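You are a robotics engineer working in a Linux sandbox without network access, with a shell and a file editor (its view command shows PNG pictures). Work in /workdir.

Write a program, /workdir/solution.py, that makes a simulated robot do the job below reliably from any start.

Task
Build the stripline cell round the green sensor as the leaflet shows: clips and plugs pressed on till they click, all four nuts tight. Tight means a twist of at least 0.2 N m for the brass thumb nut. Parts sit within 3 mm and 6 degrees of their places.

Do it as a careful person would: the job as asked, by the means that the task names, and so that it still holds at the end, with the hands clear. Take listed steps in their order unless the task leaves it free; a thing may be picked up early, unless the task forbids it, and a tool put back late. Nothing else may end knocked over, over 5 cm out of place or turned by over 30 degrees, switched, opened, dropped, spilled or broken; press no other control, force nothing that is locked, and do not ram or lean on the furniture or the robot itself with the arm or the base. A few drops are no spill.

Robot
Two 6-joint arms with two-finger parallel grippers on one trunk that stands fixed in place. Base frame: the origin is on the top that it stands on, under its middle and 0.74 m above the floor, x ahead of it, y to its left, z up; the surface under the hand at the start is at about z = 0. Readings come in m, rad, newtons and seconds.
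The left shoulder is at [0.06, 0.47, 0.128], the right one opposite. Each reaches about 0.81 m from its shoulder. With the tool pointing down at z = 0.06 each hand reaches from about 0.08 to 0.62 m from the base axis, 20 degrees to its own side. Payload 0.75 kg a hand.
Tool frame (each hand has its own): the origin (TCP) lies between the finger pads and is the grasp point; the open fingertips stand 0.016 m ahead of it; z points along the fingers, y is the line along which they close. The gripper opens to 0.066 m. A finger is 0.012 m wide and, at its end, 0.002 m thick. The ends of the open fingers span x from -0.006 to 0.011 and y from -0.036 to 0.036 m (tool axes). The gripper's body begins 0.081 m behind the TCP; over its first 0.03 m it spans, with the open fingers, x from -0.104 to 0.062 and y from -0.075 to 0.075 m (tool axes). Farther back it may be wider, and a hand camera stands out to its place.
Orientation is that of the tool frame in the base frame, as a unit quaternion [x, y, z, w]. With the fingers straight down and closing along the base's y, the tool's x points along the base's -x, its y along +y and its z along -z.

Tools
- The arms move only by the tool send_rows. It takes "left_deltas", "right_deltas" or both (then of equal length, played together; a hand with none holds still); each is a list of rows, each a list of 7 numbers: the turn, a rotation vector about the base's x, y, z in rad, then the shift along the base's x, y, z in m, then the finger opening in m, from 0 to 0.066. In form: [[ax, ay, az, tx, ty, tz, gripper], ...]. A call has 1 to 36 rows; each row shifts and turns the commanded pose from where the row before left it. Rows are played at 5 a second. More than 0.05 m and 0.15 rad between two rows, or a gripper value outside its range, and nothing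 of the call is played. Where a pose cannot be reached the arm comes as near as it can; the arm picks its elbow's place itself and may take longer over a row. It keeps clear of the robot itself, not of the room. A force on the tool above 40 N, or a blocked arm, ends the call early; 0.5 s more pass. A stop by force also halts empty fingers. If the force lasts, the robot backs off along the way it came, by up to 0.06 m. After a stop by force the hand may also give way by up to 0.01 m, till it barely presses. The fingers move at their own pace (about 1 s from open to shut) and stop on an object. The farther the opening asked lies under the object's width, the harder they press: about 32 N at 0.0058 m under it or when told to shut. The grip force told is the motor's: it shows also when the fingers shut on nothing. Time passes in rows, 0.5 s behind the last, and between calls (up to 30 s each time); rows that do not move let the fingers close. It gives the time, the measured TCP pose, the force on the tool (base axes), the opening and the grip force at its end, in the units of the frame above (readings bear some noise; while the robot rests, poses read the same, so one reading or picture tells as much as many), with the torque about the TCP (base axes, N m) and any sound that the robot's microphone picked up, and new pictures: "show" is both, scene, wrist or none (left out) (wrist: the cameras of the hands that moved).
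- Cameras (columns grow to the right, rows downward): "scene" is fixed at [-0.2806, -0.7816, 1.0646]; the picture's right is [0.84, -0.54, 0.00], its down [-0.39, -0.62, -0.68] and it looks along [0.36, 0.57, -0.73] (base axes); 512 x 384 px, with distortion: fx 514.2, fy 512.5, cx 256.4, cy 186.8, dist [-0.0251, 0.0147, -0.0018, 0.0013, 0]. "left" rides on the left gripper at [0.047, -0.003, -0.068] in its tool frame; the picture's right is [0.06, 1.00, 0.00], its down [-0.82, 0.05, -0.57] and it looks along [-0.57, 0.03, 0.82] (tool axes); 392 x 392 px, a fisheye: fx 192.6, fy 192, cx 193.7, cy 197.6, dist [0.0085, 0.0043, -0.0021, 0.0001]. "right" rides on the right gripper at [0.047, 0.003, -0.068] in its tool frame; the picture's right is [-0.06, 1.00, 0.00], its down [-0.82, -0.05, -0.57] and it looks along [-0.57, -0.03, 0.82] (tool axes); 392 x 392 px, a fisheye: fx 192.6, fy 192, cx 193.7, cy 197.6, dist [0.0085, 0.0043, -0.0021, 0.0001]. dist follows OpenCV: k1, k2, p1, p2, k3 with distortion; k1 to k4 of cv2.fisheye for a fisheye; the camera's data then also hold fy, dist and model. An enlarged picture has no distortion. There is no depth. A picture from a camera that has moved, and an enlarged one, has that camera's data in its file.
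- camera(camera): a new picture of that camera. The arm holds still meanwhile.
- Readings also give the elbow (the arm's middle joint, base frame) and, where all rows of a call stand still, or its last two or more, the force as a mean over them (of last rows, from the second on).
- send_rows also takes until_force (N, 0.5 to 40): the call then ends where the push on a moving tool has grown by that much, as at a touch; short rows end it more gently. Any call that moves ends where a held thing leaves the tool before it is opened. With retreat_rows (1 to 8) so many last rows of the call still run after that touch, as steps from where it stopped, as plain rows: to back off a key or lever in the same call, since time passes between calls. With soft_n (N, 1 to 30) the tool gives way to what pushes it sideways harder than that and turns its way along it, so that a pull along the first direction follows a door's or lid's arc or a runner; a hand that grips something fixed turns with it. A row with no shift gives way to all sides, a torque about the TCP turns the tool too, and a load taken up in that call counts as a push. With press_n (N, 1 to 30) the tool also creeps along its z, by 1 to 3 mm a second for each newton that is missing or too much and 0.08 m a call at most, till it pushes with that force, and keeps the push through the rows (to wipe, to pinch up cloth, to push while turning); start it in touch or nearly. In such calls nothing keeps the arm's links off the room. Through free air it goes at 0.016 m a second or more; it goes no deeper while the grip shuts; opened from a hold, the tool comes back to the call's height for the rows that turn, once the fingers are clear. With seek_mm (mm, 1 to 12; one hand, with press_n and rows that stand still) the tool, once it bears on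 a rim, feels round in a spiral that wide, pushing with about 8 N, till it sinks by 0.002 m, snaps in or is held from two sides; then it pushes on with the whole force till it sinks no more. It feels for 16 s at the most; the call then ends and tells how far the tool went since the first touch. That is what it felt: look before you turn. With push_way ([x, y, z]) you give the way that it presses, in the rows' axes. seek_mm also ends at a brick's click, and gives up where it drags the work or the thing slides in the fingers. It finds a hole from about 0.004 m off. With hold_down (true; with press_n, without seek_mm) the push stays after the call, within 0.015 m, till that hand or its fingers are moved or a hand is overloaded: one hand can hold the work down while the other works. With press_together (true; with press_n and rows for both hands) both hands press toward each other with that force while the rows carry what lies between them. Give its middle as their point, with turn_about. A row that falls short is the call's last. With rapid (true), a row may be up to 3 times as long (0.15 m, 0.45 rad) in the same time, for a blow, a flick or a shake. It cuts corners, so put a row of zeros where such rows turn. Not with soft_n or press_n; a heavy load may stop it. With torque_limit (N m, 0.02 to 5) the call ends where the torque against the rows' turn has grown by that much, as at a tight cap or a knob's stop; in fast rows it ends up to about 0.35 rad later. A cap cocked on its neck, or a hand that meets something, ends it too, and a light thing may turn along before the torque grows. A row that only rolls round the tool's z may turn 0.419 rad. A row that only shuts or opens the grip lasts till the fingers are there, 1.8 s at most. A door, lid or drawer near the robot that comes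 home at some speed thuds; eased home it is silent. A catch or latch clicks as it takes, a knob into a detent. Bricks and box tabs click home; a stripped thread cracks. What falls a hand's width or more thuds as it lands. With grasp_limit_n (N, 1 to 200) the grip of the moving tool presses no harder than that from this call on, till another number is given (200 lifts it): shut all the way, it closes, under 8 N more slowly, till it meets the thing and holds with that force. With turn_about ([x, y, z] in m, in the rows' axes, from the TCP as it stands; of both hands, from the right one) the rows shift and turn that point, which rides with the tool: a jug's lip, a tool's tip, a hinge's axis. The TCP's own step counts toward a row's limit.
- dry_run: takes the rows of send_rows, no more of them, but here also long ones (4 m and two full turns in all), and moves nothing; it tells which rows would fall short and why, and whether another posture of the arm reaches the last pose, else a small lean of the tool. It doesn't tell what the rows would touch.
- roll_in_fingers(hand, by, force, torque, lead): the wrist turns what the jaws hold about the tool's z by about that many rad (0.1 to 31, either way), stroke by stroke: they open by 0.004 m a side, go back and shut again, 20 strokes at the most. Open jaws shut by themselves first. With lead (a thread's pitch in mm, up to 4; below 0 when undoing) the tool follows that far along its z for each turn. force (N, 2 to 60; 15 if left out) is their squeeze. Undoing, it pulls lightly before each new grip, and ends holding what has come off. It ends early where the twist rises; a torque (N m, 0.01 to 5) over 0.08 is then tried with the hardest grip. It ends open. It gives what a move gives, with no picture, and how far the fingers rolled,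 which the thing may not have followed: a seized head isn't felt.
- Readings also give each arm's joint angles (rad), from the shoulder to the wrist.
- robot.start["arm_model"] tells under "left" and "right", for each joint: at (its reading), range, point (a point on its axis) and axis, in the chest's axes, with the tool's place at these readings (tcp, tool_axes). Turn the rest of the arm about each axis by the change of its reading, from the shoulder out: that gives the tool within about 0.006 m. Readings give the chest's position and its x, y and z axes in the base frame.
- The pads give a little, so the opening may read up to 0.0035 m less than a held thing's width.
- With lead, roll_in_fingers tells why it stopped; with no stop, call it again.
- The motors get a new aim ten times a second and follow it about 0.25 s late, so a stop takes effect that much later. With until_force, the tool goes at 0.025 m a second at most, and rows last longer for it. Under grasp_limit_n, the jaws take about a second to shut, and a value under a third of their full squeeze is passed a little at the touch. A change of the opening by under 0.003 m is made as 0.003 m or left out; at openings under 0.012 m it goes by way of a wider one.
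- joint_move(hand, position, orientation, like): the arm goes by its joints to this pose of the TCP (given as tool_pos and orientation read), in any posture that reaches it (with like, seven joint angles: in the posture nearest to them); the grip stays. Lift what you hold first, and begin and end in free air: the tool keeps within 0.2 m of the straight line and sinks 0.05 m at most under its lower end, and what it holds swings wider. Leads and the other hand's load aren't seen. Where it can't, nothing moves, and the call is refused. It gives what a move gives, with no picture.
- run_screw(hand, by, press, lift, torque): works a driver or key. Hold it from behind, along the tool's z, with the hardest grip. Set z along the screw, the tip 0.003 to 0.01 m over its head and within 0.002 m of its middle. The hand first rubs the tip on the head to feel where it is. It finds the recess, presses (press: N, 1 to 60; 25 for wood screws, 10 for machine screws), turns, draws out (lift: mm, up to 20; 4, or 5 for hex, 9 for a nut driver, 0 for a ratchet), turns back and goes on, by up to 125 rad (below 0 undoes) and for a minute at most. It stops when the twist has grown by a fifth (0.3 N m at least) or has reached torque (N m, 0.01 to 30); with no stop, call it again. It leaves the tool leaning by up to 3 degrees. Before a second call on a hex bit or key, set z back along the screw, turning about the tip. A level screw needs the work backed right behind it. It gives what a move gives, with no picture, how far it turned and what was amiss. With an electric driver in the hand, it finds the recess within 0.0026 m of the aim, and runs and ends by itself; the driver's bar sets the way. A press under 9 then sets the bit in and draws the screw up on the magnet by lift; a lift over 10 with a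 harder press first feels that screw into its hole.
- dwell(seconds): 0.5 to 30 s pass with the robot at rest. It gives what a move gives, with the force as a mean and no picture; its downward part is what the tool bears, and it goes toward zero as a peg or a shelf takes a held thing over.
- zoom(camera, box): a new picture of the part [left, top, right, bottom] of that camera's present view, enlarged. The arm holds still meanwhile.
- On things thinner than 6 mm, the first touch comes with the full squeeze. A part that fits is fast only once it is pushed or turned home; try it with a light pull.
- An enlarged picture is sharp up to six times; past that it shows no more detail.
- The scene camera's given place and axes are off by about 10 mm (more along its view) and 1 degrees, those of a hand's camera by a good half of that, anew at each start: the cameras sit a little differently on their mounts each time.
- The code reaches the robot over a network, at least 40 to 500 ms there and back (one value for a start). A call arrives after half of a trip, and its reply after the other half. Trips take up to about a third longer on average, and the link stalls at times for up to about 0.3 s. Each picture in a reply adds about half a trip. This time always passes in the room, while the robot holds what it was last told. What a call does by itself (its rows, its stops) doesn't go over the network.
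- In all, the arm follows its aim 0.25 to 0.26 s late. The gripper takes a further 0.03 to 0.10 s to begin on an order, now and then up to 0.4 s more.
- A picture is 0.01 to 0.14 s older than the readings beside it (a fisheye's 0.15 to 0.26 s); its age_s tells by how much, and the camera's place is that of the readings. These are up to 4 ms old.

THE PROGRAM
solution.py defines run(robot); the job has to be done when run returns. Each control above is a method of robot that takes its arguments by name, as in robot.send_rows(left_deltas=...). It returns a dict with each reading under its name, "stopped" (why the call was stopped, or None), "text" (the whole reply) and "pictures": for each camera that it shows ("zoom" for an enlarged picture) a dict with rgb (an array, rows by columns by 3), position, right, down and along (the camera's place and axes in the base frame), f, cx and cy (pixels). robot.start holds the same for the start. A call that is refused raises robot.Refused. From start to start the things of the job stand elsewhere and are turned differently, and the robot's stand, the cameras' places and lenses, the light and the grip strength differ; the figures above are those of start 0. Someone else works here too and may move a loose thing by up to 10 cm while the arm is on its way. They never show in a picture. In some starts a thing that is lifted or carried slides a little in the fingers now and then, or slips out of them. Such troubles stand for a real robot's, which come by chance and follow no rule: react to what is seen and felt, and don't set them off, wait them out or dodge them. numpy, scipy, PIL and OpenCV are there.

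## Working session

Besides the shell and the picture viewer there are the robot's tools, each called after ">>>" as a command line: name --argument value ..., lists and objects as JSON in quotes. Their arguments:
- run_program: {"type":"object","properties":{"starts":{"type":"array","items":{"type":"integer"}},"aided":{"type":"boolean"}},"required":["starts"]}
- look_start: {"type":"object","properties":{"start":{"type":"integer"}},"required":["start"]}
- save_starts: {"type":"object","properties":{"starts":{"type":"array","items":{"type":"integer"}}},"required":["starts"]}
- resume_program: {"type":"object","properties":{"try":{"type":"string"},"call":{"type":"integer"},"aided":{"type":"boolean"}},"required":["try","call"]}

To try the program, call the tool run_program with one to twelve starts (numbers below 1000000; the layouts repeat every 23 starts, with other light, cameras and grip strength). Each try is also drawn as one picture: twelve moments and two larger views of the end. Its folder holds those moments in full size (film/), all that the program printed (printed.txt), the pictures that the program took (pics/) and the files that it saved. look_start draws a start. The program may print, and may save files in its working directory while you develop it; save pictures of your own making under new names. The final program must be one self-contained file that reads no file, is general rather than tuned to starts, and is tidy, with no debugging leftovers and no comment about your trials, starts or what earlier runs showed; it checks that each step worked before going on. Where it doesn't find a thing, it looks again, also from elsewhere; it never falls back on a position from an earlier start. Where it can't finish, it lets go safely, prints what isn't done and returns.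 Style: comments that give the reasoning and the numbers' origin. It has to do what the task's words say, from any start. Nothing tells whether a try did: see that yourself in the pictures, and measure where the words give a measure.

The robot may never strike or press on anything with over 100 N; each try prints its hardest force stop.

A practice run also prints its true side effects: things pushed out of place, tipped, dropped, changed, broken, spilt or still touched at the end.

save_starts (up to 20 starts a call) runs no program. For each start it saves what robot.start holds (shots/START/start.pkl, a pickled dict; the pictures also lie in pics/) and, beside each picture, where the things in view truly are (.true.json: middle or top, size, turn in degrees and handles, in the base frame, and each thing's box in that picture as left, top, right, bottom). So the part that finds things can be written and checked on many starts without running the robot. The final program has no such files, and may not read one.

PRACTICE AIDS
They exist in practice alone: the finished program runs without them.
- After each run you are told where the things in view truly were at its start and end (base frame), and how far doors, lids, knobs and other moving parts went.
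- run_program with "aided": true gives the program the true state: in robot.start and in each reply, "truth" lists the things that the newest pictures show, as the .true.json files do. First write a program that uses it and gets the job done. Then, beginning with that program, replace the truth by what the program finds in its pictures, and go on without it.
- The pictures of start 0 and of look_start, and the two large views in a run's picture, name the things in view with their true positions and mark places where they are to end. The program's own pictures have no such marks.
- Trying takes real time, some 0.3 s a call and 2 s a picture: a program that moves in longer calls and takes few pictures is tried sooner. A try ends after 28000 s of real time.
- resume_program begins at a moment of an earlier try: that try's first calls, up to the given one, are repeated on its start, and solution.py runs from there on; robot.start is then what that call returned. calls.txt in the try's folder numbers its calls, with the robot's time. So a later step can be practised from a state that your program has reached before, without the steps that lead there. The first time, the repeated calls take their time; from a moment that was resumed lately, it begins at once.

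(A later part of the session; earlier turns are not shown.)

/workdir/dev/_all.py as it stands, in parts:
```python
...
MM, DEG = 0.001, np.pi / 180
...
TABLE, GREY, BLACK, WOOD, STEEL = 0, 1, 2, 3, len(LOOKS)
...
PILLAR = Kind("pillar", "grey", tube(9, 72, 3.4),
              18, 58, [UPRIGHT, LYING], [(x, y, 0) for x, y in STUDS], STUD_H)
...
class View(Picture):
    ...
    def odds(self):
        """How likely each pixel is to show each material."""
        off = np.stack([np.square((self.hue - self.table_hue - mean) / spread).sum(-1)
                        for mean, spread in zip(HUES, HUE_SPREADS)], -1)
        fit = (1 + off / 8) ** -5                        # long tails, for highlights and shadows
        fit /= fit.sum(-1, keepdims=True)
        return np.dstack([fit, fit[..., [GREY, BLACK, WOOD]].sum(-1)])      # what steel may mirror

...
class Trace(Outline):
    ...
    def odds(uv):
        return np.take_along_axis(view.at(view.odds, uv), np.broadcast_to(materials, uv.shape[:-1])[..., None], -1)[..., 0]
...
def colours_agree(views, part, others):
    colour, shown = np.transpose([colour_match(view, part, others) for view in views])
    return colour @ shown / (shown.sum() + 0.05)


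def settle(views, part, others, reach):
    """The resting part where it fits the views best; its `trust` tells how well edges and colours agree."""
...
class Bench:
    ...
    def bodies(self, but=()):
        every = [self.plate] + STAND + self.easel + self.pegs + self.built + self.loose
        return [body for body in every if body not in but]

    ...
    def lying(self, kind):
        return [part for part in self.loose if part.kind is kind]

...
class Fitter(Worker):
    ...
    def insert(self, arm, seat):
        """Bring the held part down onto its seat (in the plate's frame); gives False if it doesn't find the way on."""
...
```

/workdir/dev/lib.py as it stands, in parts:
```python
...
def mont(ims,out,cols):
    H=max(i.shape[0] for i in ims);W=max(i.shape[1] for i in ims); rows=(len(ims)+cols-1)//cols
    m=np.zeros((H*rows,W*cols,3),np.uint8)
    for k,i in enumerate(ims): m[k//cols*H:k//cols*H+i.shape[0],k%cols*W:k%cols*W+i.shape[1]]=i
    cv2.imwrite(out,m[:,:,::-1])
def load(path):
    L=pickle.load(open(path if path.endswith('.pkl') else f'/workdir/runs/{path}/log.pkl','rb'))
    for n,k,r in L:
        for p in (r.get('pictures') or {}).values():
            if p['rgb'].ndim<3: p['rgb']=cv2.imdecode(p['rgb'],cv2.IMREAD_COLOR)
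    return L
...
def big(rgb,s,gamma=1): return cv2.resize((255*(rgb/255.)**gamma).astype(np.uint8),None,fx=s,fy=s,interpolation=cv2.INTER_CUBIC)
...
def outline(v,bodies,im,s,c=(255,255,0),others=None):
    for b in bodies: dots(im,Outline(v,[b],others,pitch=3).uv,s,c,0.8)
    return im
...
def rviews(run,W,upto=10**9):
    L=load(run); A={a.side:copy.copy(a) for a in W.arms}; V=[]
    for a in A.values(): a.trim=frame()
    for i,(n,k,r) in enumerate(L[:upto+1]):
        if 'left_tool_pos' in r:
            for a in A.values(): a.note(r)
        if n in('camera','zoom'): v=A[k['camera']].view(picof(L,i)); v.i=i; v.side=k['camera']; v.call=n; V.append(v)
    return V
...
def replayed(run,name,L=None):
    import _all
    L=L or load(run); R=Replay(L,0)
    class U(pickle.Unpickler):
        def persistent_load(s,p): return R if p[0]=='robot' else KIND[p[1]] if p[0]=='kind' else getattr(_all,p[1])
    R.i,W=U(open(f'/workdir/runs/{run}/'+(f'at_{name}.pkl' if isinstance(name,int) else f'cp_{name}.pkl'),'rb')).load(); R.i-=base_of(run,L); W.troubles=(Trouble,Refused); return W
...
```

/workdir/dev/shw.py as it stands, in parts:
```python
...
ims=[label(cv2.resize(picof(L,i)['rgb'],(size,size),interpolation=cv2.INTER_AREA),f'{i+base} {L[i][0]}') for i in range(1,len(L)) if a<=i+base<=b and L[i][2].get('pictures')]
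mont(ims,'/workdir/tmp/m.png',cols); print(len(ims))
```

```bash
cd /workdir && cat src/75_bench.py dev/lib.py; sed -n 1,142p src/35_parts.py
```

```text
# ---------------------------------------------------------------------------------------------
# What stands where

def height_at(points, bodies):
    """How high the bodies reach at each point's place on the bench (-inf: there is none)."""
    eye = 1000 * Z                                       # so far up that its rays are as good as parallel
    rays = unit(points - eye)
    return eye[2] + cast(bodies, eye, rays)[0] * rays[..., 2]


class Relief:
    """The height of everything over the bench, on a grid. Whatever clears it can also come straight down there."""
    CELL, CORNER, SHAPE = 2 * MM, np.array([-0.25, -0.65]), (560, 650)

    def __init__(self, heights, bodies):
        self.heights, self.widened = heights.astype(np.float32), {}
        for body in bodies:
            (i0, j0), (i1, j1) = (self.cells(bound(body.corners, 0)) for bound in (np.min, np.max))
            points = self.points(np.mgrid[i0:i1 + 1, j0:j1 + 1].transpose(1, 2, 0))
            patch = self.heights[i0:i1 + 1, j0:j1 + 1]
            np.maximum(patch, height_at(points, [body]), out=patch)

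    @classmethod
    def of(cls, bodies):
        return cls(np.zeros(cls.SHAPE), bodies)

    @classmethod
    def cells(cls, points):
        return np.clip(np.rint((points[..., :2] - cls.CORNER) / cls.CELL), 0, np.subtract(cls.SHAPE, 1)).astype(int)

    @classmethod
    def points(cls, cells):
        return np.concatenate([cls.CORNER + cls.CELL * cells, np.zeros_like(cells[..., :1])], -1)

    def top(self, points, margin=0.0):
        """The greatest height within `margin` of each point."""
        n = int(round(margin / self.CELL))
        if n not in self.widened:
            self.widened[n] = cv2.dilate(self.heights, cv2.getStructuringElement(cv2.MORPH_ELLIPSE, (2 * n + 1,) * 2))
        i, j = np.moveaxis(self.cells(points), -1, 0)
        return self.widened[n][i, j]

    def clears(self, points, aside, above):
        return (points[..., 2] > self.top(points, aside) + above).all(-1)


class Bench:
    """The plate, the parts that are known, and the trays and rests that they lie on and between."""
    # Trays and rests are of wood and 12 mm high at most; nothing else that is no part is as high as 28 mm.
    WOOD_HEIGHT, OTHER_HEIGHT = 12 * MM, 28 * MM

    def __init__(self, plate):
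        self.plate, self.easel, self.pegs = plate, [], []
        self.loose, self.built, self.phantoms = [], [], []      # phantoms: finds that a close look did not bear out
        self.floor = np.full(np.array(Relief.SHAPE) // 2, np.inf)
        self.cached = None

    def set_easel(self, foot):
        self.easel, self.cached = [Body(EASEL, foot), Body(WALL, foot)], None

    @property
    def cell(self):
        return [self.plate] + self.built

    def move_plate(self, seen):
        """Put the plate, and all that is built on it, flat on the bench where it was seen."""
        change = flat(*seen[:2, 3], PLATE_TOP, yaw_of(seen)) @ inverse(self.plate.pose)
        for body in self.cell:
            body.pose = change @ body.pose
        self.cached = None

    def bodies(self, but=()):
        every = [self.plate] + STAND + self.easel + self.pegs + self.built + self.loose
        return [body for body in every if body not in but]

    def supports(self):
        """The tops that a part could have fallen on."""
        return [self.plate] + [part for part in self.built + self.loose if part.kind.large]

    def missing(self, kind):
        return len(kind.seats) - sum(part.kind is kind for part in self.loose + self.built)

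    def lying(self, kind):
        return [part for part in self.loose if part.kind is kind]

    def on_seats(self, kind):
        return [part for part in self.built if part.kind is kind]

    def open_seats(self, kind):
        return [seat for seat in kind.seats
                if not any(norm(part.at - (self.plate.pose @ seat)[:3, 3]) < 0.02 for part in self.on_seats(kind))]

    def replace(self, old, new):
        self.loose = [part for part in self.loose if part is not old] + ([new] if new else [])

    def adopt(self, kind):
        """Count a part of this kind as built in if it was seen on an open seat; gives whether there is one."""
        for part, seat in itertools.product(self.lying(kind), self.open_seats(kind)):
            pose = shifted(self.plate.pose @ seat, Z * kind.proud)
            if part.sits_at(pose):
                self.replace(part, None)
                self.built.append(Part(kind, pose))
                return True
        return False

    def map_floor(self, views):
        """Where any view shows the bench top, nothing stands on it; where it shows wood, nothing high does."""
        points = Relief.points(2 * np.indices(self.floor.shape).transpose(1, 2, 0) + 0.5)
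        # A part that has only now been found may have been mapped as some unknown thing before.
        self.floor[(Relief.of(self.loose).top(points, 6 * MM) > 0) & (self.floor > 0)] = np.inf
        for view in views:
            near = view.near(points)
            uv = view.project(points[near])
            odds = view.at(view.odds, uv)
            height = np.where(odds[:, TABLE] > 0.5, 0, np.where(odds[:, WOOD] > 0.3, self.WOOD_HEIGHT, self.OTHER_HEIGHT))
            hidden = view.at(ndimage.binary_dilation(self.mask(view)), uv) | ~view.shows(uv)
            self.floor[near] = np.minimum(self.floor[near], np.where(hidden, np.inf, height))
        self.cached = None

    def relief(self, but=()):
        if self.cached is None:
            # Thin lines are only shadows and blur. What was never seen is taken to be like the nearest that was.
            unseen = np.isinf(self.floor)
            floor = np.where(unseen, 0, self.floor)
            floor = np.maximum(ndimage.grey_opening(floor, 4), ndimage.grey_opening(np.minimum(floor, self.WOOD_HEIGHT), 2))
            nearest = floor[tuple(ndimage.distance_transform_edt(unseen, return_distances=False, return_indices=True))]
            floor = np.where(unseen, np.minimum(nearest, self.WOOD_HEIGHT), floor)
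            self.cached = Relief(np.kron(floor, np.ones((2, 2))), [self.plate] + STAND + self.easel).heights
        relief = Relief(self.cached, [body for body in self.pegs + self.built + self.loose if body not in but])
        for part in but:                                 # what seems a little higher than its bottom is what it lies on
            (i0, j0), (i1, j1) = Relief.cells(part.middle + np.outer([-1, 1], [part.radius + 0.03] * 3))
            patch = relief.heights[i0:i1, j0:j1]
            patch[(patch > part.bottom) & (patch < part.bottom + 7 * MM)] = part.bottom
        return relief

    def free_places(self, kind, relief):
        """Spot by spot, from its seats outward, the ways in which a part could be set down on the bare bench."""
        stable = [LYING] if kind in PLUGS else [rest for rest in kind.rests if rest is not INVERTED]
        stops = [stop.set_on(np.zeros(3)) for stop in postures(kind, stable, 30)]
        footprints = apply(np.array([stop.pose for stop in stops]), kind.points)
        spots = np.mgrid[0.1:0.55:0.02, -0.42:0.43:0.02, 0:1].reshape(3, -1).T
        seats = np.mean([(self.plate.pose @ seat)[:3, 3] for seat in self.open_seats(kind)], 0)
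        used = []
        for spot in spots[np.argsort(norm(spots - seats, axis=1))]:
            if all(norm(spot - other) > 0.07 for other in used):
                bare = relief.top(footprints + spot, 0.008 if kind.large else 0.024).max(1) < 2 * MM
                if bare.mean() > (0 if kind.large else 0.9):
                    used.append(spot)
                    yield [stop.set_on(spot) for stop, fits in zip(stops, bare) if fits]

    def mask(self, view, but=()):
        known = self.bodies(but)
        if view.masked[0] != known:
            view.masked = known, view.covered(known, 1)
        return view.masked[1]

    def leads(self, views, kind, rests, supports, slack):
        """Guesses at a part of this kind, from the views that are at most `slack` times as far from it as the nearest."""
        def distance(view, spots):
            uv = view.project(spots)
            return np.where(view.shows(uv, 20) & ~view.at(self.mask(view, supports), uv), norm(spots - view.eye, axis=-1), 1)
        found = []
        for view in views:
            spots = view.on_level(view.grid[::8, ::8] + 3.5, 0.02)
            nearest = np.min([distance(other, spots) for other in views], 0)
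            near = view.near(spots) & (norm(spots - view.eye, axis=-1) < slack * nearest)
            near &= np.abs(spots[..., 1]) < 0.52         # the bench ends at 0.57
            unknown = self.mask(view, supports)
            where = np.kron(near, np.ones((8, 8), bool)) & ~unknown
            found += guesses(view, kind, rests, where, unknown, supports, self.WOOD_HEIGHT / (1 if kind.large else 3))
        return sorted((lead for lead in found if lead[0] > 0.3), key=lambda lead: -lead[0])

    def finds(self, views, kind, rests, supports=(), slack=1.15, sure=False):
        """Parts of this kind, guessed from one view and borne out by the others; unless `sure`, then the doubtful ones."""
        leads, doubtful = self.leads(views, kind, rests, supports, slack), []
        for _ in range(40):
            if not leads:
                break
            guess, others = leads[0][1], self.bodies()
            here = [lead for lead in leads if norm(lead[1].middle[:2] - guess.middle[:2]) < 0.6 * guess.radius]
            leads = [lead for lead in leads if lead not in here]
            shown = witnesses(views, guess, others)
            if shown and self.possible(guess, shown[0]) and colours_agree(shown, guess, others) > 0.35:
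                part = best_fit(shown, here, others)
                if part.trust > 0.55 and len(shown) > 1 and self.possible(part, shown[0]):
                    yield part
                elif part.trust > 0.3 and not sure and self.possible(part, shown[0]):
                    doubtful.append(part)
        yield from itertools.filterfalse(self.taken, sorted(doubtful, key=lambda part: -part.trust))

    def list_parts(self, views):
        """Find all the loose parts anew."""
        # Large parts go first, as their edges look like small ones. From above, an insulator may pass for a
        # pillar, so those that are sure are listed before. Some kinds are taken to stand until none is left that does.
        self.loose = []
        for kind in (ROOF, STRIP, HOLDER, SENSOR, *PLUGS, NUT, INSULATOR, PILLAR, INSULATOR, CLIP):
            rests = [UPRIGHT] if kind in (SENSOR, INSULATOR, PILLAR) else kind.rests
            finds = self.finds(views, kind, rests, sure=kind is INSULATOR and not self.lying(PILLAR))
            for part in itertools.islice(finds, self.missing(kind)):
                self.loose.append(part)
        self.map_floor(views)

    def possible(self, part, view):
        """Whether the part could be there: on the bench and not beyond its edge, where no known part stands."""
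        ring = view.project(apply(flat(*part.middle[:2]), SPINS[:, :3, 0] * (part.radius + 0.02)))
        ground = view.at(view.odds, ring[view.shows(ring) & ~view.at(self.mask(view), ring)])[:, [TABLE, WOOD]]
        return ground.sum() >= 0.5 * len(ground) - 1 and not self.taken(part) and not self.buried(part)

    def buried(self, part):
        """Whether much of the part would be inside the cell or an arm's foot, whose edges and bolts look like parts."""
        points = apply(part.pose, part.kind.points)
        return (height_at(points, self.cell + FEET) > points[:, 2] + 4 * MM).mean() > 0.2

    def taken(self, part):
        """Whether a known part already stands there, or one of its kind was looked for there in vain."""
        known = self.loose + self.built + [other for other in self.phantoms if other.kind is part.kind]
        return any(norm(part.middle - other.middle) < 0.4 * (part.kind.width + other.kind.width) for other in known)
import glob,pickle,sys,os
_src=''.join(open(f).read() for f in sorted(glob.glob('/workdir/src/*.py')))
open('/workdir/dev/_all.py','w').write(_src)
from _all import *
np.set_printoptions(precision=4,suppress=True,linewidth=170)
def views(path):
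    L=pickle.load(open(path,'rb')); out=[]; last=None
    for n,k,r in L:
        if 'left_tool_pos' in r: last=r
        if n in('camera','zoom'):
            for c,p in r['pictures'].items(): out.append((k['camera'],n,p,last))
    return out
def draw(pic,tr,trust=None,s=3,im=None):
    if im is None: im=cv2.resize(pic.rgb,None,fx=s,fy=s,interpolation=cv2.INTER_CUBIC)
    for i,uv in enumerate(tr.uv):
        c=(255,255,0) if trust is None else ((0,255,0) if trust[i]>0.5 else (255,0,0))
        cv2.circle(im,tuple(np.round(((uv+0.5)*s-0.5)*16).astype(int)),16,c,-1,cv2.LINE_AA,4)
    return im
def mont(ims,out,cols):
    H=max(i.shape[0] for i in ims);W=max(i.shape[1] for i in ims); rows=(len(ims)+cols-1)//cols
    m=np.zeros((H*rows,W*cols,3),np.uint8)
    for k,i in enumerate(ims): m[k//cols*H:k//cols*H+i.shape[0],k%cols*W:k%cols*W+i.shape[1]]=i
    cv2.imwrite(out,m[:,:,::-1])
def load(path):
    L=pickle.load(open(path if path.endswith('.pkl') else f'/workdir/runs/{path}/log.pkl','rb'))
    for n,k,r in L:
        for p in (r.get('pictures') or {}).values():
            if p['rgb'].ndim<3: p['rgb']=cv2.imdecode(p['rgb'],cv2.IMREAD_COLOR)
    return L
class Fake:
    def __init__(s,start): s.start=start
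class Shot(View):
    def __init__(s,data,camera,tool=None,width=None):
        Picture.__init__(s,data); s.camera=camera; s.tool=tool; s.width=width; s.hidden=np.zeros(s.rgb.shape[:2],bool)
def state(run): return pickle.load(open(f'/workdir/runs/{run}/state.pkl','rb'))
def picof(L,i): return list(L[i][2]['pictures'].values())[0]
def big(rgb,s,gamma=1): return cv2.resize((255*(rgb/255.)**gamma).astype(np.uint8),None,fx=s,fy=s,interpolation=cv2.INTER_CUBIC)
def dots(im,uv,s,c=(255,255,0),r=1):
    for u in uv:
        if np.all(np.abs(u)<5000): cv2.circle(im,tuple(np.round(((u+0.5)*s-0.5)*16).astype(int)),int(16*r),c,-1,cv2.LINE_AA,4)
    return im
def seg(im,uv,s,c=(255,255,0)):
    cv2.polylines(im,[np.round(((np.clip(uv,-3000,3000)+0.5)*s-0.5)*16).astype(np.int32)],False,c,1,cv2.LINE_AA,4)
def label(im,t): cv2.putText(im,str(t),(3,14),0,0.5,(255,255,0),1); return im
class Shot(View):
    def __init__(s,data,tool,mount,width,table_hue):
        Picture.__init__(s,data); s.tool=tool; s.mount=mount; s.table_hue=table_hue; s.fingers=fingers(round(2*width/MM)/2)
def outline(v,bodies,im,s,c=(255,255,0),others=None):
    for b in bodies: dots(im,Outline(v,[b],others,pitch=3).uv,s,c,0.8)
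    return im
NAMES={'green sensor':SENSOR,'white insulator':INSULATOR,'copper strip':STRIP,'contact clip':CLIP,'pillar':PILLAR,'cell roof':ROOF,'brass thumb nut':NUT,'blue attenuator':BLUE_PLUG,'red load':RED_PLUG}
def truth(s):
    import json; T={}
    for f in glob.glob(f'/workdir/shots/{s}/pics/*.true.json'):
        for t in json.load(open(f))['things']: T[(t['name'],tuple(t['centre']))]=t
    return list(T.values())
KIND={k.name:k for k in STEPS+[HOLDER]}
def nearest_truth(T,name,mid): return min([norm(mid[:2]-t['centre'][:2]) for t in T if NAMES[t['name']].name==name]+[1])
def scatter(x,y,title='',size=(260,330),c=None,lines=False):
    x,y=np.asarray(x,float),np.asarray(y,float); W,H=size; im=np.full((H,W,3),255,np.uint8)
    def sc(v,n):
        lo,hi=v.min(),v.max(); sp=(hi-lo) or 1; st=10**np.floor(np.log10(sp/2)); st*=5 if sp/st>15 else 2 if sp/st>7 else 1
        return (lambda u:(25+(u-lo)/sp*(n-40))),np.arange(np.ceil(lo/st),np.floor(hi/st)+1)*st
    fx,tx=sc(x,W); fy,ty=sc(y,H)
    for t in tx: cv2.line(im,(int(fx(t)),0),(int(fx(t)),H),(220,220,220)); cv2.putText(im,f'{t:g}',(int(fx(t))-8,H-3),0,0.35,(0,0,0))
    for t in ty: cv2.line(im,(0,int(H-fy(t))),(W,int(H-fy(t))),(220,220,220)); cv2.putText(im,f'{t:g}',(0,int(H-fy(t))),0,0.35,(0,0,0))
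    c=np.arange(len(x)) if c is None else np.asarray(c,float); cols=cv2.applyColorMap(np.uint8(255*(c-c.min())/(np.ptp(c) or 1))[:,None],cv2.COLORMAP_TURBO)[:,0,::-1]
    for a,b,k in zip(x,y,cols): cv2.circle(im,(int(fx(a)),int(H-fy(b))),2,k.tolist(),-1)
    cv2.putText(im,title,(40,12),0,0.45,(0,0,0)); return im
def replay(run):
    """wide views of a survey run with the final arm models"""
    L=load(run); S=state(run); F=Fake(L[0][2]); arms={s:Arm(F,s) for s in('left','right')}; V=[]
    for s,a in arms.items(): a.bent=Bent(a.chain,S['errors'][s]); a.mount=S['mount'][s]
    for i,(n,k,r) in enumerate(L):
        if 'left_tool_pos' in r:
            for a in arms.values(): a.note(r)
        if n=='camera': v=arms[k['camera']].view(r['pictures'][k['camera']]); v.i=i; v.side=k['camera']; V.append(v)
    plate=Body(PLATE,S['plate']); plate.pose=flat(*plate.at[:2],PLATE_TOP,yaw_of(plate.pose))
    B=Bench(plate); B.set_easel(S['easel']); return V,B,list(arms.values()),L
def cp(run,name):
    import _all
    class U(pickle.Unpickler):
        def persistent_load(s,p): return None if p[0]=='robot' else KIND[p[1]] if p[0]=='kind' else getattr(_all,p[1])
    return U(open(f'/workdir/runs/{run}/cp_{name}.pkl','rb')).load()[1]
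def rviews(run,W,upto=10**9):
    L=load(run); A={a.side:copy.copy(a) for a in W.arms}; V=[]
    for a in A.values(): a.trim=frame()
    for i,(n,k,r) in enumerate(L[:upto+1]):
        if 'left_tool_pos' in r:
            for a in A.values(): a.note(r)
        if n in('camera','zoom'): v=A[k['camera']].view(picof(L,i)); v.i=i; v.side=k['camera']; v.call=n; V.append(v)
    return V
def relief_im(r,s=1):
    h=r.heights[::-1,::-1]; return cv2.resize(cv2.applyColorMap(np.uint8(np.clip(h/0.1,0,1)*255),cv2.COLORMAP_TURBO)[...,::-1],None,fx=s,fy=s,interpolation=0)
class StopReplay(BaseException): pass
class Refused(Exception): pass
class Replay:
    """feeds a run's logged replies back, whatever the arguments"""
    Refused=Refused
    def __init__(s,L,i): s.L,s.i=L,i
    def __getattr__(s,n):
        if n.startswith('__'): raise AttributeError(n)
        def f(**k):
            s.i+=1
            if s.i>=len(s.L) or s.L[s.i][0]!=n: raise StopReplay(f'{s.i} {n}')
            return s.L[s.i][2]
        return f
def base_of(run,L): return int(open(f'/workdir/runs/{run}/calls.txt').read().strip().split('\n')[-1].split()[0])-(len(L)-1)
def replayed(run,name,L=None):
    import _all
    L=L or load(run); R=Replay(L,0)
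    class U(pickle.Unpickler):
        def persistent_load(s,p): return R if p[0]=='robot' else KIND[p[1]] if p[0]=='kind' else getattr(_all,p[1])
    R.i,W=U(open(f'/workdir/runs/{run}/'+(f'at_{name}.pkl' if isinstance(name,int) else f'cp_{name}.pkl'),'rb')).load(); R.i-=base_of(run,L); W.troubles=(Trouble,Refused); return W
def mmdeg(g): return np.r_[g[:3]/MM,g[3:]/DEG]


# ---------------------------------------------------------------------------------------------
# The kit and the hand. Their measures (in mm) were taken from enlarged pictures.

def rod(colour, radius, z0, z1, x=0, y=0, bevel=0, **options):
    return Round(colour, *np.array([radius, z0, z1, x, y]) * MM, bevel=bevel * MM, **options)


def block(colour, xs, ys, zs, bevel=0, **options):
    return box(colour, *np.r_[sorted(xs), sorted(ys), sorted(zs)] * MM, bevel=bevel * MM, **options)


def hole(radius, z, x=0, y=0):
    """The mouth of a hole: a dark disc just off the face that it is in."""
    z += 0.05 if z > 0 else -0.05
    return rod("black", radius, z, z, x, y)


def surface(solids, step):
    """Points all over the solids, about `step` apart."""
    points = []
    for solid in solids:
        for triangle in solid.corners[ConvexHull(solid.corners).simplices]:
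            n = int(2 * np.ptp(triangle, axis=0).max() / step) + 1
            points.append(np.array([(a, b, n - a - b) for a in range(n + 1) for b in range(n + 1 - a)]) / n @ triangle)
    points = np.vstack(points)
    sparse = points[np.unique(points // step, axis=0, return_index=True)[1]]
    return np.vstack([sparse] + [solid.corners for solid in solids])


# The plate's frame has x across the plate, y along it toward the blue jack, and its origin on the top face.
PLATE_TOP = 12 * MM
JACK_Y, PIN_Y, STUD_X, STUD_Y = 140, 90, 56, 52
JACK_H, PIN_H, STUD_H = 12.5, 46, 88
SIGNS = (1, -1)
PINS = [(0, s * PIN_Y) for s in SIGNS]
STUDS = [(u * STUD_X, s * STUD_Y) for s in SIGNS for u in SIGNS]

PLATE = [block("grey", (-75, 75), (-165, 165), (-8, 0), foot=False)]
PLATE += [rod("grey", 3, 0, STUD_H, x, y, bevel=1.5) for x, y in STUDS]
for s, colour in zip(SIGNS, ("blue", "red")):
    PLATE += [rod(colour, 16, 0.7, 0.7, 0, s * JACK_Y), rod("grey", 9, 0, JACK_H, 0, s * JACK_Y, foot=False),
              hole(4, JACK_H, 0, s * JACK_Y), rod("brass", 3, 0, PIN_H, 0, s * PIN_Y, bevel=1.2),
              block("grey", (-22.3, 22.3), (s * 29.5, s * 32.3), (0, 5), foot=False)]
    PLATE += [block("grey", (u * 19.5, u * 22.3), (s * 12, s * 29.5), (0, 5), foot=False) for u in SIGNS]

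UPRIGHT, INVERTED, LYING, ON_END = np.eye(3), about(Y, np.pi), about(Y, np.pi / 2), about(X, np.pi / 2)


class Kind:
    """A sort of part. Its frame stands on the face that it is seated on, with z up as it is built in.

    The pads close on its `width`, `hold` above that face. `rests` are the ways in which it can lie loose.
    `seats` are its places on the plate. It first meets its pin, stud or socket `entry` above them, and
    goes down freely till it is `proud` above them; from there it has to be pressed or screwed.
    """

    def __init__(self, name, colour, solids, width, hold, rests, seats, entry, proud=0):
        self.name, self.colour, self.solids, self.rests = name, MATERIALS.index(colour), solids, rests
        self.width, self.hold, self.entry, self.proud = np.array([width, hold, entry, proud]) * MM
        self.seats = [frame(p=np.array(seat) * MM) for seat in seats]
        self.round = isinstance(solids[0], Round)
        self.points = surface([solid for solid in solids if solid.z1 > solid.z0], 8 * MM)
        self.large = np.ptp(solids[0].corners) > 0.15


def tube(radius, length, bore):
    return [rod("grey", radius, 0, length), hole(bore, 0), hole(bore, length)]


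def plug(colour, length, y):
    solids = [rod(colour, 8.3, 11, length, bevel=1.5, foot=False), rod("steel", 9.2, 0, 11), rod("steel", 3.1, -8.3, 0)]
    return Kind(f"{colour} plug", colour, solids, 16.6, 20, ANY_WAY, [(0, y, JACK_H)], 8.3, 4.5)


ANY_WAY = [UPRIGHT, LYING, INVERTED]
STRIP_OUTLINE = np.array([(10, -100), (24, -60), (24, 60), (10, 100), (-10, 100), (-24, 60), (-24, -60), (-10, -100)])
SENSOR = Kind("sensor", "green", [block("green", (-18, 18), (-28, 28), (0, 18), bevel=2)],
              36, 12, ANY_WAY + [ON_END], [(0, 0, 0)], 5)
INSULATOR = Kind("insulator", "grey", tube(10, 34, 3.25),
                 20, 22, [UPRIGHT, LYING], [(x, y, 0) for x, y in PINS], PIN_H)
STRIP = Kind("strip", "copper", [Slab("copper", STRIP_OUTLINE * MM, 0, 2 * MM)] + [hole(3.4, 2, x, y) for x, y in PINS],
             48, 1.5, [UPRIGHT], [(0, 0, 34)], PIN_H - 34)
CLIP = Kind("clip", "black", [rod("black", 8, 0, 15, bevel=2), hole(3.1, 0)],
            16, 8.5, ANY_WAY, [(x, y, 36) for x, y in PINS], PIN_H - 36, 1.5)
PILLAR = Kind("pillar", "grey", tube(9, 72, 3.4),
              18, 58, [UPRIGHT, LYING], [(x, y, 0) for x, y in STUDS], STUD_H)
ROOF = Kind("roof", "black", [block("grey", (-70, 70), (-100, 100), (0, 3)),
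                              block("black", (-8.5, 8.5), (-24.5, 24.5), (3, 27), bevel=2)]
            + [hole(3.5, 3, x, y) for x, y in STUDS], 17, 14, [UPRIGHT], [(0, 0, 72)], STUD_H - 72)
NUT = Kind("nut", "brass", [rod("brass", 12.75, 6, 17), rod("brass", 8, 0, 6), hole(3.3, 0), hole(3.3, 17)],
           25.5, 11, ANY_WAY, [(x, y, 75) for x, y in STUDS], STUD_H - 75, 6.5)
BLUE_PLUG, RED_PLUG = plug("blue", 40, JACK_Y), plug("red", 30, -JACK_Y)
PLUGS = [BLUE_PLUG, RED_PLUG]
PUSH_FITS = [CLIP, *PLUGS]
STEPS = [SENSOR, INSULATOR, STRIP, CLIP, PILLAR, ROOF, NUT, *PLUGS]       # the leaflet's order
# This grey block is no part of the cell, but unless it is known it can be taken for pillars on their sides.
HOLDER = Kind("holder", "grey", [block("grey", (-18, 18), (-45, 45), (0, 12))] + [hole(3.7, 12, 0, s * 25) for s in SIGNS],
              36, 0, [UPRIGHT], [(0, 0, 0)], 0)
PEG = [rod("grey", 3, 0, 28)]                            # what a pillar stands on in its rack

# A finger's corners in the tool frame, with y counted from the tip of its pad: its end, its root and its carriage.
FINGER = [np.array([(-1.5, 0, 16), (6, 0, 16), (8.5, 1.6, 16), (-1.5, 2, 16),
                    (-25.5, 6.7, -50), (-25.5, 26, -45), (21, 26, -45), (21, 6.7, -50), (16.6, 19.8, -25)]) * MM,
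          block("black", (-28, 28), (7, 26), (-50, -45)).corners, block("black", (-18, 18), (7, 26), (-81, -45)).corners]
# The rest of the hand: its rail, its motor, and a camera on either side.
PALM = [block("black", *sides) for sides in (((-22, 22), (-72, 72), (-103, -81)), ((-30, 30), (-20, 20), (-135, -100)),
                                             ((-104, -55), (-21, 21), (-140, -100)), ((20, 62), (-8, 8), (-100, -81)),
                                             ((43, 62), (-8, 8), (-88, -66)))]


@functools.lru_cache(None)
def fingers(width):
    """Both fingers at this opening (mm), 0.7 mm thicker all round: no edge that near to them can be trusted."""
    skin = 0.7 * MM * AROUND
    return [Convex("black", ((corners[:, None] + skin).reshape(-1, 3) + Y * width * MM / 2) * [1, s, 1])
            for corners in FINGER for s in SIGNS]


FINGER_POINTS = surface([Convex("black", FINGER[0])], 5 * MM)
CARRIAGE_POINTS = surface([Convex("black", corners) for corners in FINGER[1:]], 10 * MM)
PALM_POINTS = surface(PALM, 10 * MM)


def hand_points(opening):
    """Points on the fingers, and on the rest of the hand."""
    slim, bulky = (np.vstack([(points + Y * opening / 2) * [1, s, 1] for s in SIGNS])
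                   for points in (FINGER_POINTS, CARRIAGE_POINTS))
    return slim, np.vstack([bulky, PALM_POINTS])


# The robot's own fixed parts: the camera mast, whose pole leans back, and the arms' feet.
FEET = [Body([rod("black", 105, 0, 15), rod("black", 68, 15, 170), block("black", (-200, 0), (-50, 50), (0, 70))],
             flat(0.06, s * 0.47)) for s in SIGNS]
STAND = [Body([rod("grey", 50, 0, 48), rod("black", 38, 48, 105)], frame()),
         Body([rod("black", 23, z, z + 25) for z in range(0, 400, 25)], frame(about(Y, -20 * DEG), [0, 0, 0.09])), *FEET]

# The leaflet is an A3 sheet that leans back on a wedge; the bench's back wall stands just behind it.
EASEL = [Convex("grey", [(x, y, z) for x, z in ((-0.006, 0), (0.15, 0), (0.135, 0.265)) for y in (-0.213, 0.213)])]
WALL = [block("grey", (160, 400), (-700, 700), (0, 700))]
LEAFLET_LEAN = frame(about(Y, -62.5 * DEG))
```

```bash
cd /workdir && cat dev/shw.py dev/head.py | head -70; cat > tmp/a.py <<'E'
import sys,time; sys.path.insert(0,'dev')
from lib import *
np.set_printoptions(precision=3)
run='049_start14'; L=load(run)
W=replayed(run,289,L); p=W.bench.lying(PILLAR)[0]; print(p.middle,p.trust,p.bottom)
V=[v for v in rviews(run,W,410)]
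ims=[]
for v in V:
    if v.i in(292,404,346):
        print(v.i,v.call)
        if v.i==292:
            others=W.bench.bodies([p])
            for reach in(2.5,6):
                s=settle([v],p,others,reach*MM); print(s.middle,s.trust,colours_agree([v],s,others))
            im=outline(v,[s],big(v.rgb,1),1); ims+=[big(v.rgb,1),im]
            ims.append(np.uint8(255*v.odds[...,[GREY,WOOD,TABLE]]))
        else: ims.append(big(v.rgb,1))
print([i.shape for i in ims])
mont(ims,'tmp/m.png',3)
E
python tmp/a.py
```

```text
# python dev/shw.py RUN CALL0 CALL1 [cols] [size]: montage of the pictures taken in those calls (program numbering)
import sys; sys.path.insert(0,'/workdir/dev')
from lib import *
run=sys.argv[1]; a,b=int(sys.argv[2]),int(sys.argv[3]); cols=int(sys.argv[4]) if len(sys.argv)>4 else 4; size=int(sys.argv[5]) if len(sys.argv)>5 else 392
L=load(run); n=len(open(f'/workdir/runs/{run}/calls.txt').read().strip().split('\n')); last=int(open(f'/workdir/runs/{run}/calls.txt').read().strip().split('\n')[-1].split()[0]); base=last-(len(L)-1)
ims=[label(cv2.resize(picof(L,i)['rgb'],(size,size),interpolation=cv2.INTER_AREA),f'{i+base} {L[i][0]}') for i in range(1,len(L)) if a<=i+base<=b and L[i][2].get('pictures')]
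mont(ims,'/workdir/tmp/m.png',cols); print(len(ims))

# ---- dev harness
import pickle, time, sys, traceback, os, json, glob
np.set_printoptions(precision=2,suppress=True,linewidth=170)
LOG=[]; BASE=[0]; T0=time.time()
KIND={k.name:k for k in STEPS+[HOLDER]}
NAMES={'green sensor':SENSOR,'white insulator':INSULATOR,'copper strip':STRIP,'contact clip':CLIP,'pillar':PILLAR,'cell roof':ROOF,'brass thumb nut':NUT,'blue attenuator':BLUE_PLUG,'red load':RED_PLUG}
def _pack(r):
    r=dict(r)
    if r.get('pictures'):
        r['pictures']={c:{**p,'rgb':cv2.imencode('.png',p['rgb'],[cv2.IMWRITE_PNG_COMPRESSION,1])[1]} for c,p in r['pictures'].items()}
    return r
class Rec:
    def __init__(s,robot):
        s.r=robot; s.start=robot.start; s.Refused=robot.Refused; LOG.append(('start',{},_pack(robot.start))); s.last=robot.start
    def __getattr__(s,n):
        def f(**k):
            t=time.time()
            try: r=getattr(s.r,n)(**k)
            except s.Refused as e:
                LOG.append((n,k,{'refused':str(e)})); raise
            r['wall']=time.time()-t; LOG.append((n,k,_pack(r)))
            if 't' in r: s.last=r
            return r
        return f
def save_log(): pickle.dump(LOG,open('log.pkl','wb'))
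def ncall(): return BASE[0]+len(LOG)-1
def say(*a):
    print(f'[{ncall()}]',*[np.round(x,2) if isinstance(x,(float,np.floating,np.ndarray)) else x for x in a])
def mmdeg(g): return np.r_[g[:3]/MM,g[3:]/DEG]
class _P(pickle.Pickler):
    def persistent_id(s,o):
        if isinstance(o,Rec): return ('robot',)
        if isinstance(o,Kind): return ('kind',o.name)
        if isinstance(o,type) and o.__name__ in globals() and globals()[o.__name__] is o and o.__module__==Rec.__module__: return ('class',o.__name__)
    def reducer_override(s,o):
        if type(o).__module__==Rec.__module__ and not isinstance(o,type) and hasattr(o,'__dict__') and not callable(o): return (object.__new__,(type(o),),o.__dict__)
        return NotImplemented
def checkpoint(W,name):
    c=W.bench.cached; W.bench.cached=None; tr=W.__dict__.pop('troubles',None)
    with open(f'cp_{name}.pkl','wb') as f: _P(f).dump((ncall(),W))
    __import__('shutil').copy(f'cp_{name}.pkl',f'at_{ncall()}.pkl')
    W.bench.cached=c; W.troubles=tr; say('CP',name,round(W.robot.last.get('t')),round(time.time()-T0))
def restore(R,path):
    class U(pickle.Unpickler):
        def persistent_load(s,p): return R if p[0]=='robot' else KIND[p[1]] if p[0]=='kind' else globals()[p[1]]
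    BASE[0],W=U(open(path,'rb')).load(); W.troubles=(Trouble,R.Refused)
    for a in W.arms:
        if 'lag' in a.__dict__: a.pull=a.q+a.__dict__.pop('lag')
    for p in W.bench.built+W.bench.loose: p.__dict__.setdefault('turned',0.0); p.__dict__.setdefault('tight',False)
    return W
def truth_parts(s):
    T={}
    for f in glob.glob(f'/workdir/shots/{s}/pics/*.true.json'):
        for t in json.load(open(f))['things']: T[(t['name'],tuple(t['centre']))]=t
    return list(T.values())
def spy(cls,name,after):
    old=getattr(cls,name)
    def new(s,*a,**k):
        r=old(s,*a,**k); after(r,s,*a,**k); return r
    setattr(cls,name,new)
def tell(r):
    t=r['text'].split('\n'); return ' | '.join(x for x in t if not x.startswith(('left','right','chest','t:','stops so far')))[:400]
[0.283 0.243 0.045] 0.47217889022158005 0.008859725768858859
292 zoom
[0.282 0.244 0.042] 0.32162295236063865 0.44034333456130254
[0.282 0.244 0.042] 0.32133948343610635 0.44034333456130254
346 zoom
404 zoom
[(392, 392, 3), (392, 392, 3), (392, 392, 3), (392, 392, 3), (392, 392, 3)]
```

View /workdir/tmp/m.png

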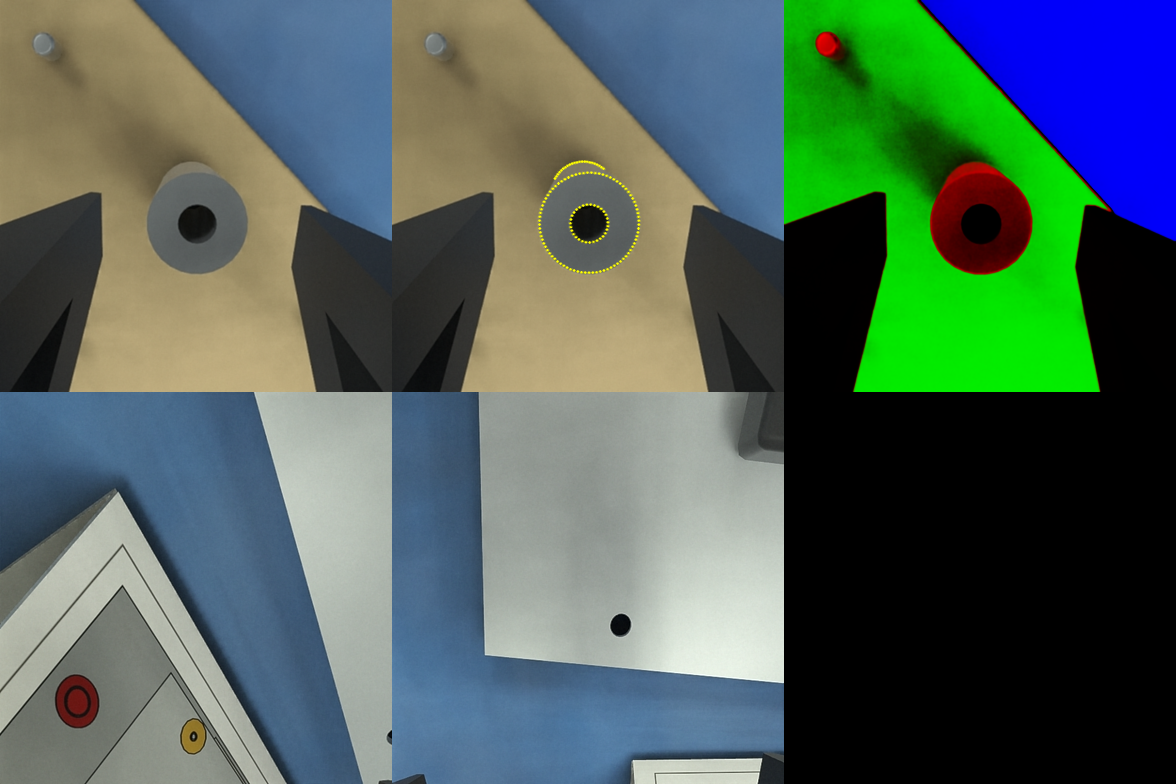

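```bash
cd /workdir && sed -n 66,82p runs/049_start9/printed.txt | cut -c1-170; echo; sed -n 122,142p runs/049_start9/printed.txt | cut -c1-170; echo; sed -n 118,136p runs/049_start10/printed.txt | cut -c1-170; echo;  sed -n 158,175p runs/049_start10/printed.txt | cut -c1-170; echo; sed -n 24,34p runs/049_start12/printed.txt | cut -c1-170; grep -n "HUES\|HUE_SPREADS\|TONES\|MATERIALS" src/*.py | head; sed -n 1,30p src/20_cam.py
```

```text
[185]   plate [-0.  -0.1 -0. ] [0.78 0.78 0.78] trim [-0.2  0.7  0.2 -0.2  0.1 -0.1] 0.71
[187]     at [-0.3  1.   5.3] [-4.2  9.1  0.3]
[188]     at [0.1 0.4 2.6] [  6.4 -12.9   3.2]
[189]     bear 17 [ 0.   0.4 -0.5] [0.  0.8 2.1] [ 2.4 -6.1 19.1]
[190]     heard: snap
[190]     bear 29 [ 0.1  0.8 -1.6] [0.2 1.7 0.5] [-0.1 -1.5 25.4]
[192]     heard: pop
[195]   seen clip l [ 0.4 -0.4  0.4  0.9 -1. ] 0.55 U 49.73
[201]   seen clip r [ 0.9  0.3 -1.1  0.1  1. ] 0.63 U 48.31
[205]     heard: snap
[205]     bear 17 [-0.3 -0.3 -1. ]  [ 2.   2.7 23.6]
[207] CP pillar0 371 597
[211]   seen pillar l [ 1.   1.1  0.9  0.6 -0.4] 0.73 U 10.06
[211] take pillar l direct 0.33 0 0 [0.386, 0.264, 0.046]
[220]   held [-0.2  0.2  0.1 -0.1] [0.67, 0.67, 0.67] w 16.2
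[221]   plate [-0.3 -0.1  0. ] [0.76 0.76 0.76] trim [-0.9 -0.3  0.2 -0.1 -0.2  0. ] 0.68
[223]     at [-0.2 -0.3 85.5] [ 0.7 -1.4  2.6]

[298]     at [ 0.1 -0.6  0.9] [-1.6  0.9 10.3]
[303]   seen pillar l [ 0.5  0.5  0.4 -0.  -0.2] 0.64 U 12.38
[303] CP pillar3 502 805
[306]   seen pillar l [-2.6  3.5  0.5  0.5 -0.4] 0.72 U 9.77
[309]   seen pillar l [-0.1  0.5 -0.1 -0.   0.1] 0.71 U 9.64
[309] take pillar l direct 1.04 20 20 [0.33, 0.267, 0.046]
[315]     stopped in row 6 (left hand): the held thing left the tool; the commanded pose is now the measured one
Trouble: the left arm stopped: stopped in row 6 (left hand): the held thing left the tool; the commanded pose is now the measured one
[315] TROUBLE above
[317] CP pillar3 524 823
[326]   seen pillar l [ 1.   0.4  0.6 -0.  -0.6] 0.74 U 9.74
[326] hunt pillar [([0.329, 0.269, 0.046], 'U', 0.74)]
[329]   seen pillar l [-0.  -0.1 -0.5 -0.   0. ] 0.71 U 9.28
[329] take pillar l direct 1.06 20 20 [0.329, 0.269, 0.045]
[337]   held [-0.7  0.1 -0.1 -0.3] [0.66, 0.66, 0.66] w 16.8
[338]   plate [ 0.9 -0.7 -0.1] [0.73 0.73 0.73] trim [ 0.8 -0.3 -0.3  0.1 -0.   0. ] 0.73
[342]     at [-0.1 -0.9 88. ] [  6.3 -13.3   6.5]
[343]     bear 7 [ 0.   0.2 -0.2] [-0.1 -0.9 87.9] [-4.8  6.3  8.4]
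[344]     bear 7 [0. 0. 0.] [-0.1 -0.9 87.9] [ 3.6 -6.5 14. ]
[348]   held [ 0.2 -0.  -0.   0.2] [0.64, 0.65, 0.65] w 16.8
[349]   plate [-0.4  0.1  0. ] [0.76 0.76 0.76] trim [ 0.7 -0.1 -0.4  0.  -0.   0. ] 0.66

[300]   seen pillar l [-0.3  0.3  1.2  0.1 -0.1] 0.72 U 13.13
[300] CP pillar2 491 757
[303]   seen pillar l [-2.   2.7  0.5 -0.4 -0.4] 0.6 U 9.18
[303] take pillar l direct 0.7 20 20 [0.32, 0.194, 0.045]
[308]     stopped in row 6 (left hand): the held thing left the tool; the commanded pose is now the measured one
Trouble: the left arm stopped: stopped in row 6 (left hand): the held thing left the tool; the commanded pose is now the measured one
[308] TROUBLE above
[310] CP pillar2 507 772
[313]   seen pillar l [-4.4  7.   0.6  0.7 -0. ] 0.61 U 9.31
[313] take pillar l direct 0.72 20 20 [0.319, 0.249, 0.045]
[323]   held [-4.3  0.7  1.9 -4.6] [0.49, 0.56, 0.56] w 16.3
[324]   plate [-0.7 -0.6 -0.1] [0.74 0.73 0.74] trim [-0.7 -0.5  0.2  0.1  0.3  0. ] 0.58
[328]     at [-0.5  0.8 85.1] [  5.3 -21.1   4.4]
[329]     bear 7 [-1.5  1.6 -8.1] [-2.5  3.4 77. ] [ 1.6 -6.7  4.5]
[330]     at [-2.3  2.7 76. ] [  3.3 -13.4   8.4]
[331]     bear 9 [-0.5  0.3  0.1] [-2.7  2.8 76.1] [  1.4 -11.4  13.9]
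[332]     at [-3.4  2.6 76. ] [-4.6 13.1  4.2]
[333]     bear 9 [ 3.6 -0.2 -0.5] [ 0.1  1.9 75.5] [-3.4 -8.1 11.4]
[334]     at [-1.4  1.8 67.1] [-2.2  7.5  1.6]

[385]   seen pillar l [ 0.3  0.9  1.  -0.1 -0.2] 0.53 U 12.91
[385] CP roof0 622 957
[388]   seen roof r [ 0.5 -1.2  2.6 -0.3 -0.2] 0.74 U 1.91
[388] take roof r direct 0.11 0 0 [0.54, -0.421, 0.016]
[394]     stopped in row 6 (right hand): the held thing left the tool; the commanded pose is now the measured one
Trouble: the right arm stopped: stopped in row 6 (right hand): the held thing left the tool; the commanded pose is now the measured one
[394] TROUBLE above
[396] CP roof0 642 972
[405]   seen roof r [ 0.1  0.   0.8 -0.1  0.1] 0.78 U 2.47
[405] hunt roof [([0.536, -0.422, 0.017], 'U', 0.78)]
[407]   seen roof r [-0.4 -0.1 -1.  -0.2  0.3] 0.76 U 1.45
[407] take roof r direct 0.11 0 0 [0.536, -0.422, 0.016]
[416]   held [-0.3  0.1 -0.6 -0.1] [0.72, 0.72, 0.72] w 17.7
[416]   plate [-0.9  0.5 -0.1] [0.75 0.75 0.75] trim [0. 0. 0. 0. 0. 0.] None
[420]     at [-0.  -1.1 14.4] [1.8 1.8 2. ]
[421]     bear 7 [-1.  -0.4 -6.2] [-1.1 -1.5  8.2] [3.4 7.6 3.1]
[422]     at [-0.8 -1.1  4. ] [3.4 7.7 9.3]
[423]     at [-0.8 -1.2  4. ] [-2.6 -2.4  3.7]

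[91] CP insulator1 183 304
[94]   seen insulator l NONE
Trouble: the insulator is no longer where it was
[94] TROUBLE above
[96] CP insulator1 192 312
[106]   seen insulator l [ 0.5  1.3  2.9  0.7 -0.1] 0.77 U 2.35
[106] hunt insulator [([0.012, 0.118, 0.019], 'U', 0.77)]
[109]   seen insulator l [-0.4 -0.2 -0.4 -0.1 -0. ] 0.76 U 1.93
[109] take insulator l direct 0.79 20 20 [0.011, 0.118, 0.019]
[116]   held [ 0.3  0.3  0.2 -0.2] [0.58, 0.58, 0.58] w 18.9
[117]   plate [-1.3  0.9  0.1] [0.74 0.74 0.74] trim [-0.5  0.5  0.1 -0.1  0.1  0.1] 0.77
src/30_solids.py:13:MATERIALS = list(LOOKS) + ["steel"]                      # polished steel has no look of its own
src/30_solids.py:15:TONES, HUES, HUE_SPREADS = (np.float32(column) for column in zip(*LOOKS.values()))
src/30_solids.py:16:TONES = np.sqrt(np.vstack([TONES, TONES[GREY]]) + 4)
src/30_solids.py:38:        self.colour = MATERIALS.index(colour)
src/30_solids.py:91:        self.colour = MATERIALS.index(colour)
src/35_parts.py:60:        self.name, self.colour, self.solids, self.rests = name, MATERIALS.index(colour), solids, rests
src/38_view.py:28:                        for mean, spread in zip(HUES, HUE_SPREADS)], -1)
src/40_fit.py:57:        expected = stress_hue(TONES[sides[:, 1]] - TONES[sides[:, 0]])
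src/65_calib.py:65:    count, labels, stats, _ = cv2.connectedComponentsWithStats(np.uint8(seen & (view.odds[..., MATERIALS.index(colour)] > 0.5)))


def told_pose(data):
    """Where a picture's data say that its camera was."""
    u, _, vt = np.linalg.svd(np.array([data["right"], data["down"], data["along"]], float).T)
    return frame(u @ vt, data["position"])


class Picture:
    """One picture with its lens. Points are given in the camera's own axes (right, down, along)."""

    def __init__(self, data):
        self.rgb = data["rgb"]
        self.f = np.array([data["f"], data.get("fy", data["f"])], float)
        self.c = np.array([data["cx"], data["cy"]], float)
        self.model = data.get("model")
        self.dist = data.get("dist")
        self.size = np.array(self.rgb.shape[1::-1])
        smooth = cv2.GaussianBlur(self.rgb.astype(np.float32), (0, 0), 0.7)
        self.soft = np.sqrt(smooth + 4)                  # the root evens out the grain of dark and bright things
        # Red and blue against green, and green itself. In logarithms, exposure and colour cast only shift these;
        # the 12 keeps the grain of black things from counting as colour.
        self.hue = np.log(smooth + 12) @ np.float32([[1, 0, 0], [-1, -1, 1], [0, 1, 0]])

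    @property
    def grid(self):
        return np.indices(self.size[::-1])[::-1].transpose(1, 2, 0)

    def _bend(self, t):
        k, t2 = self.dist, t * t
```

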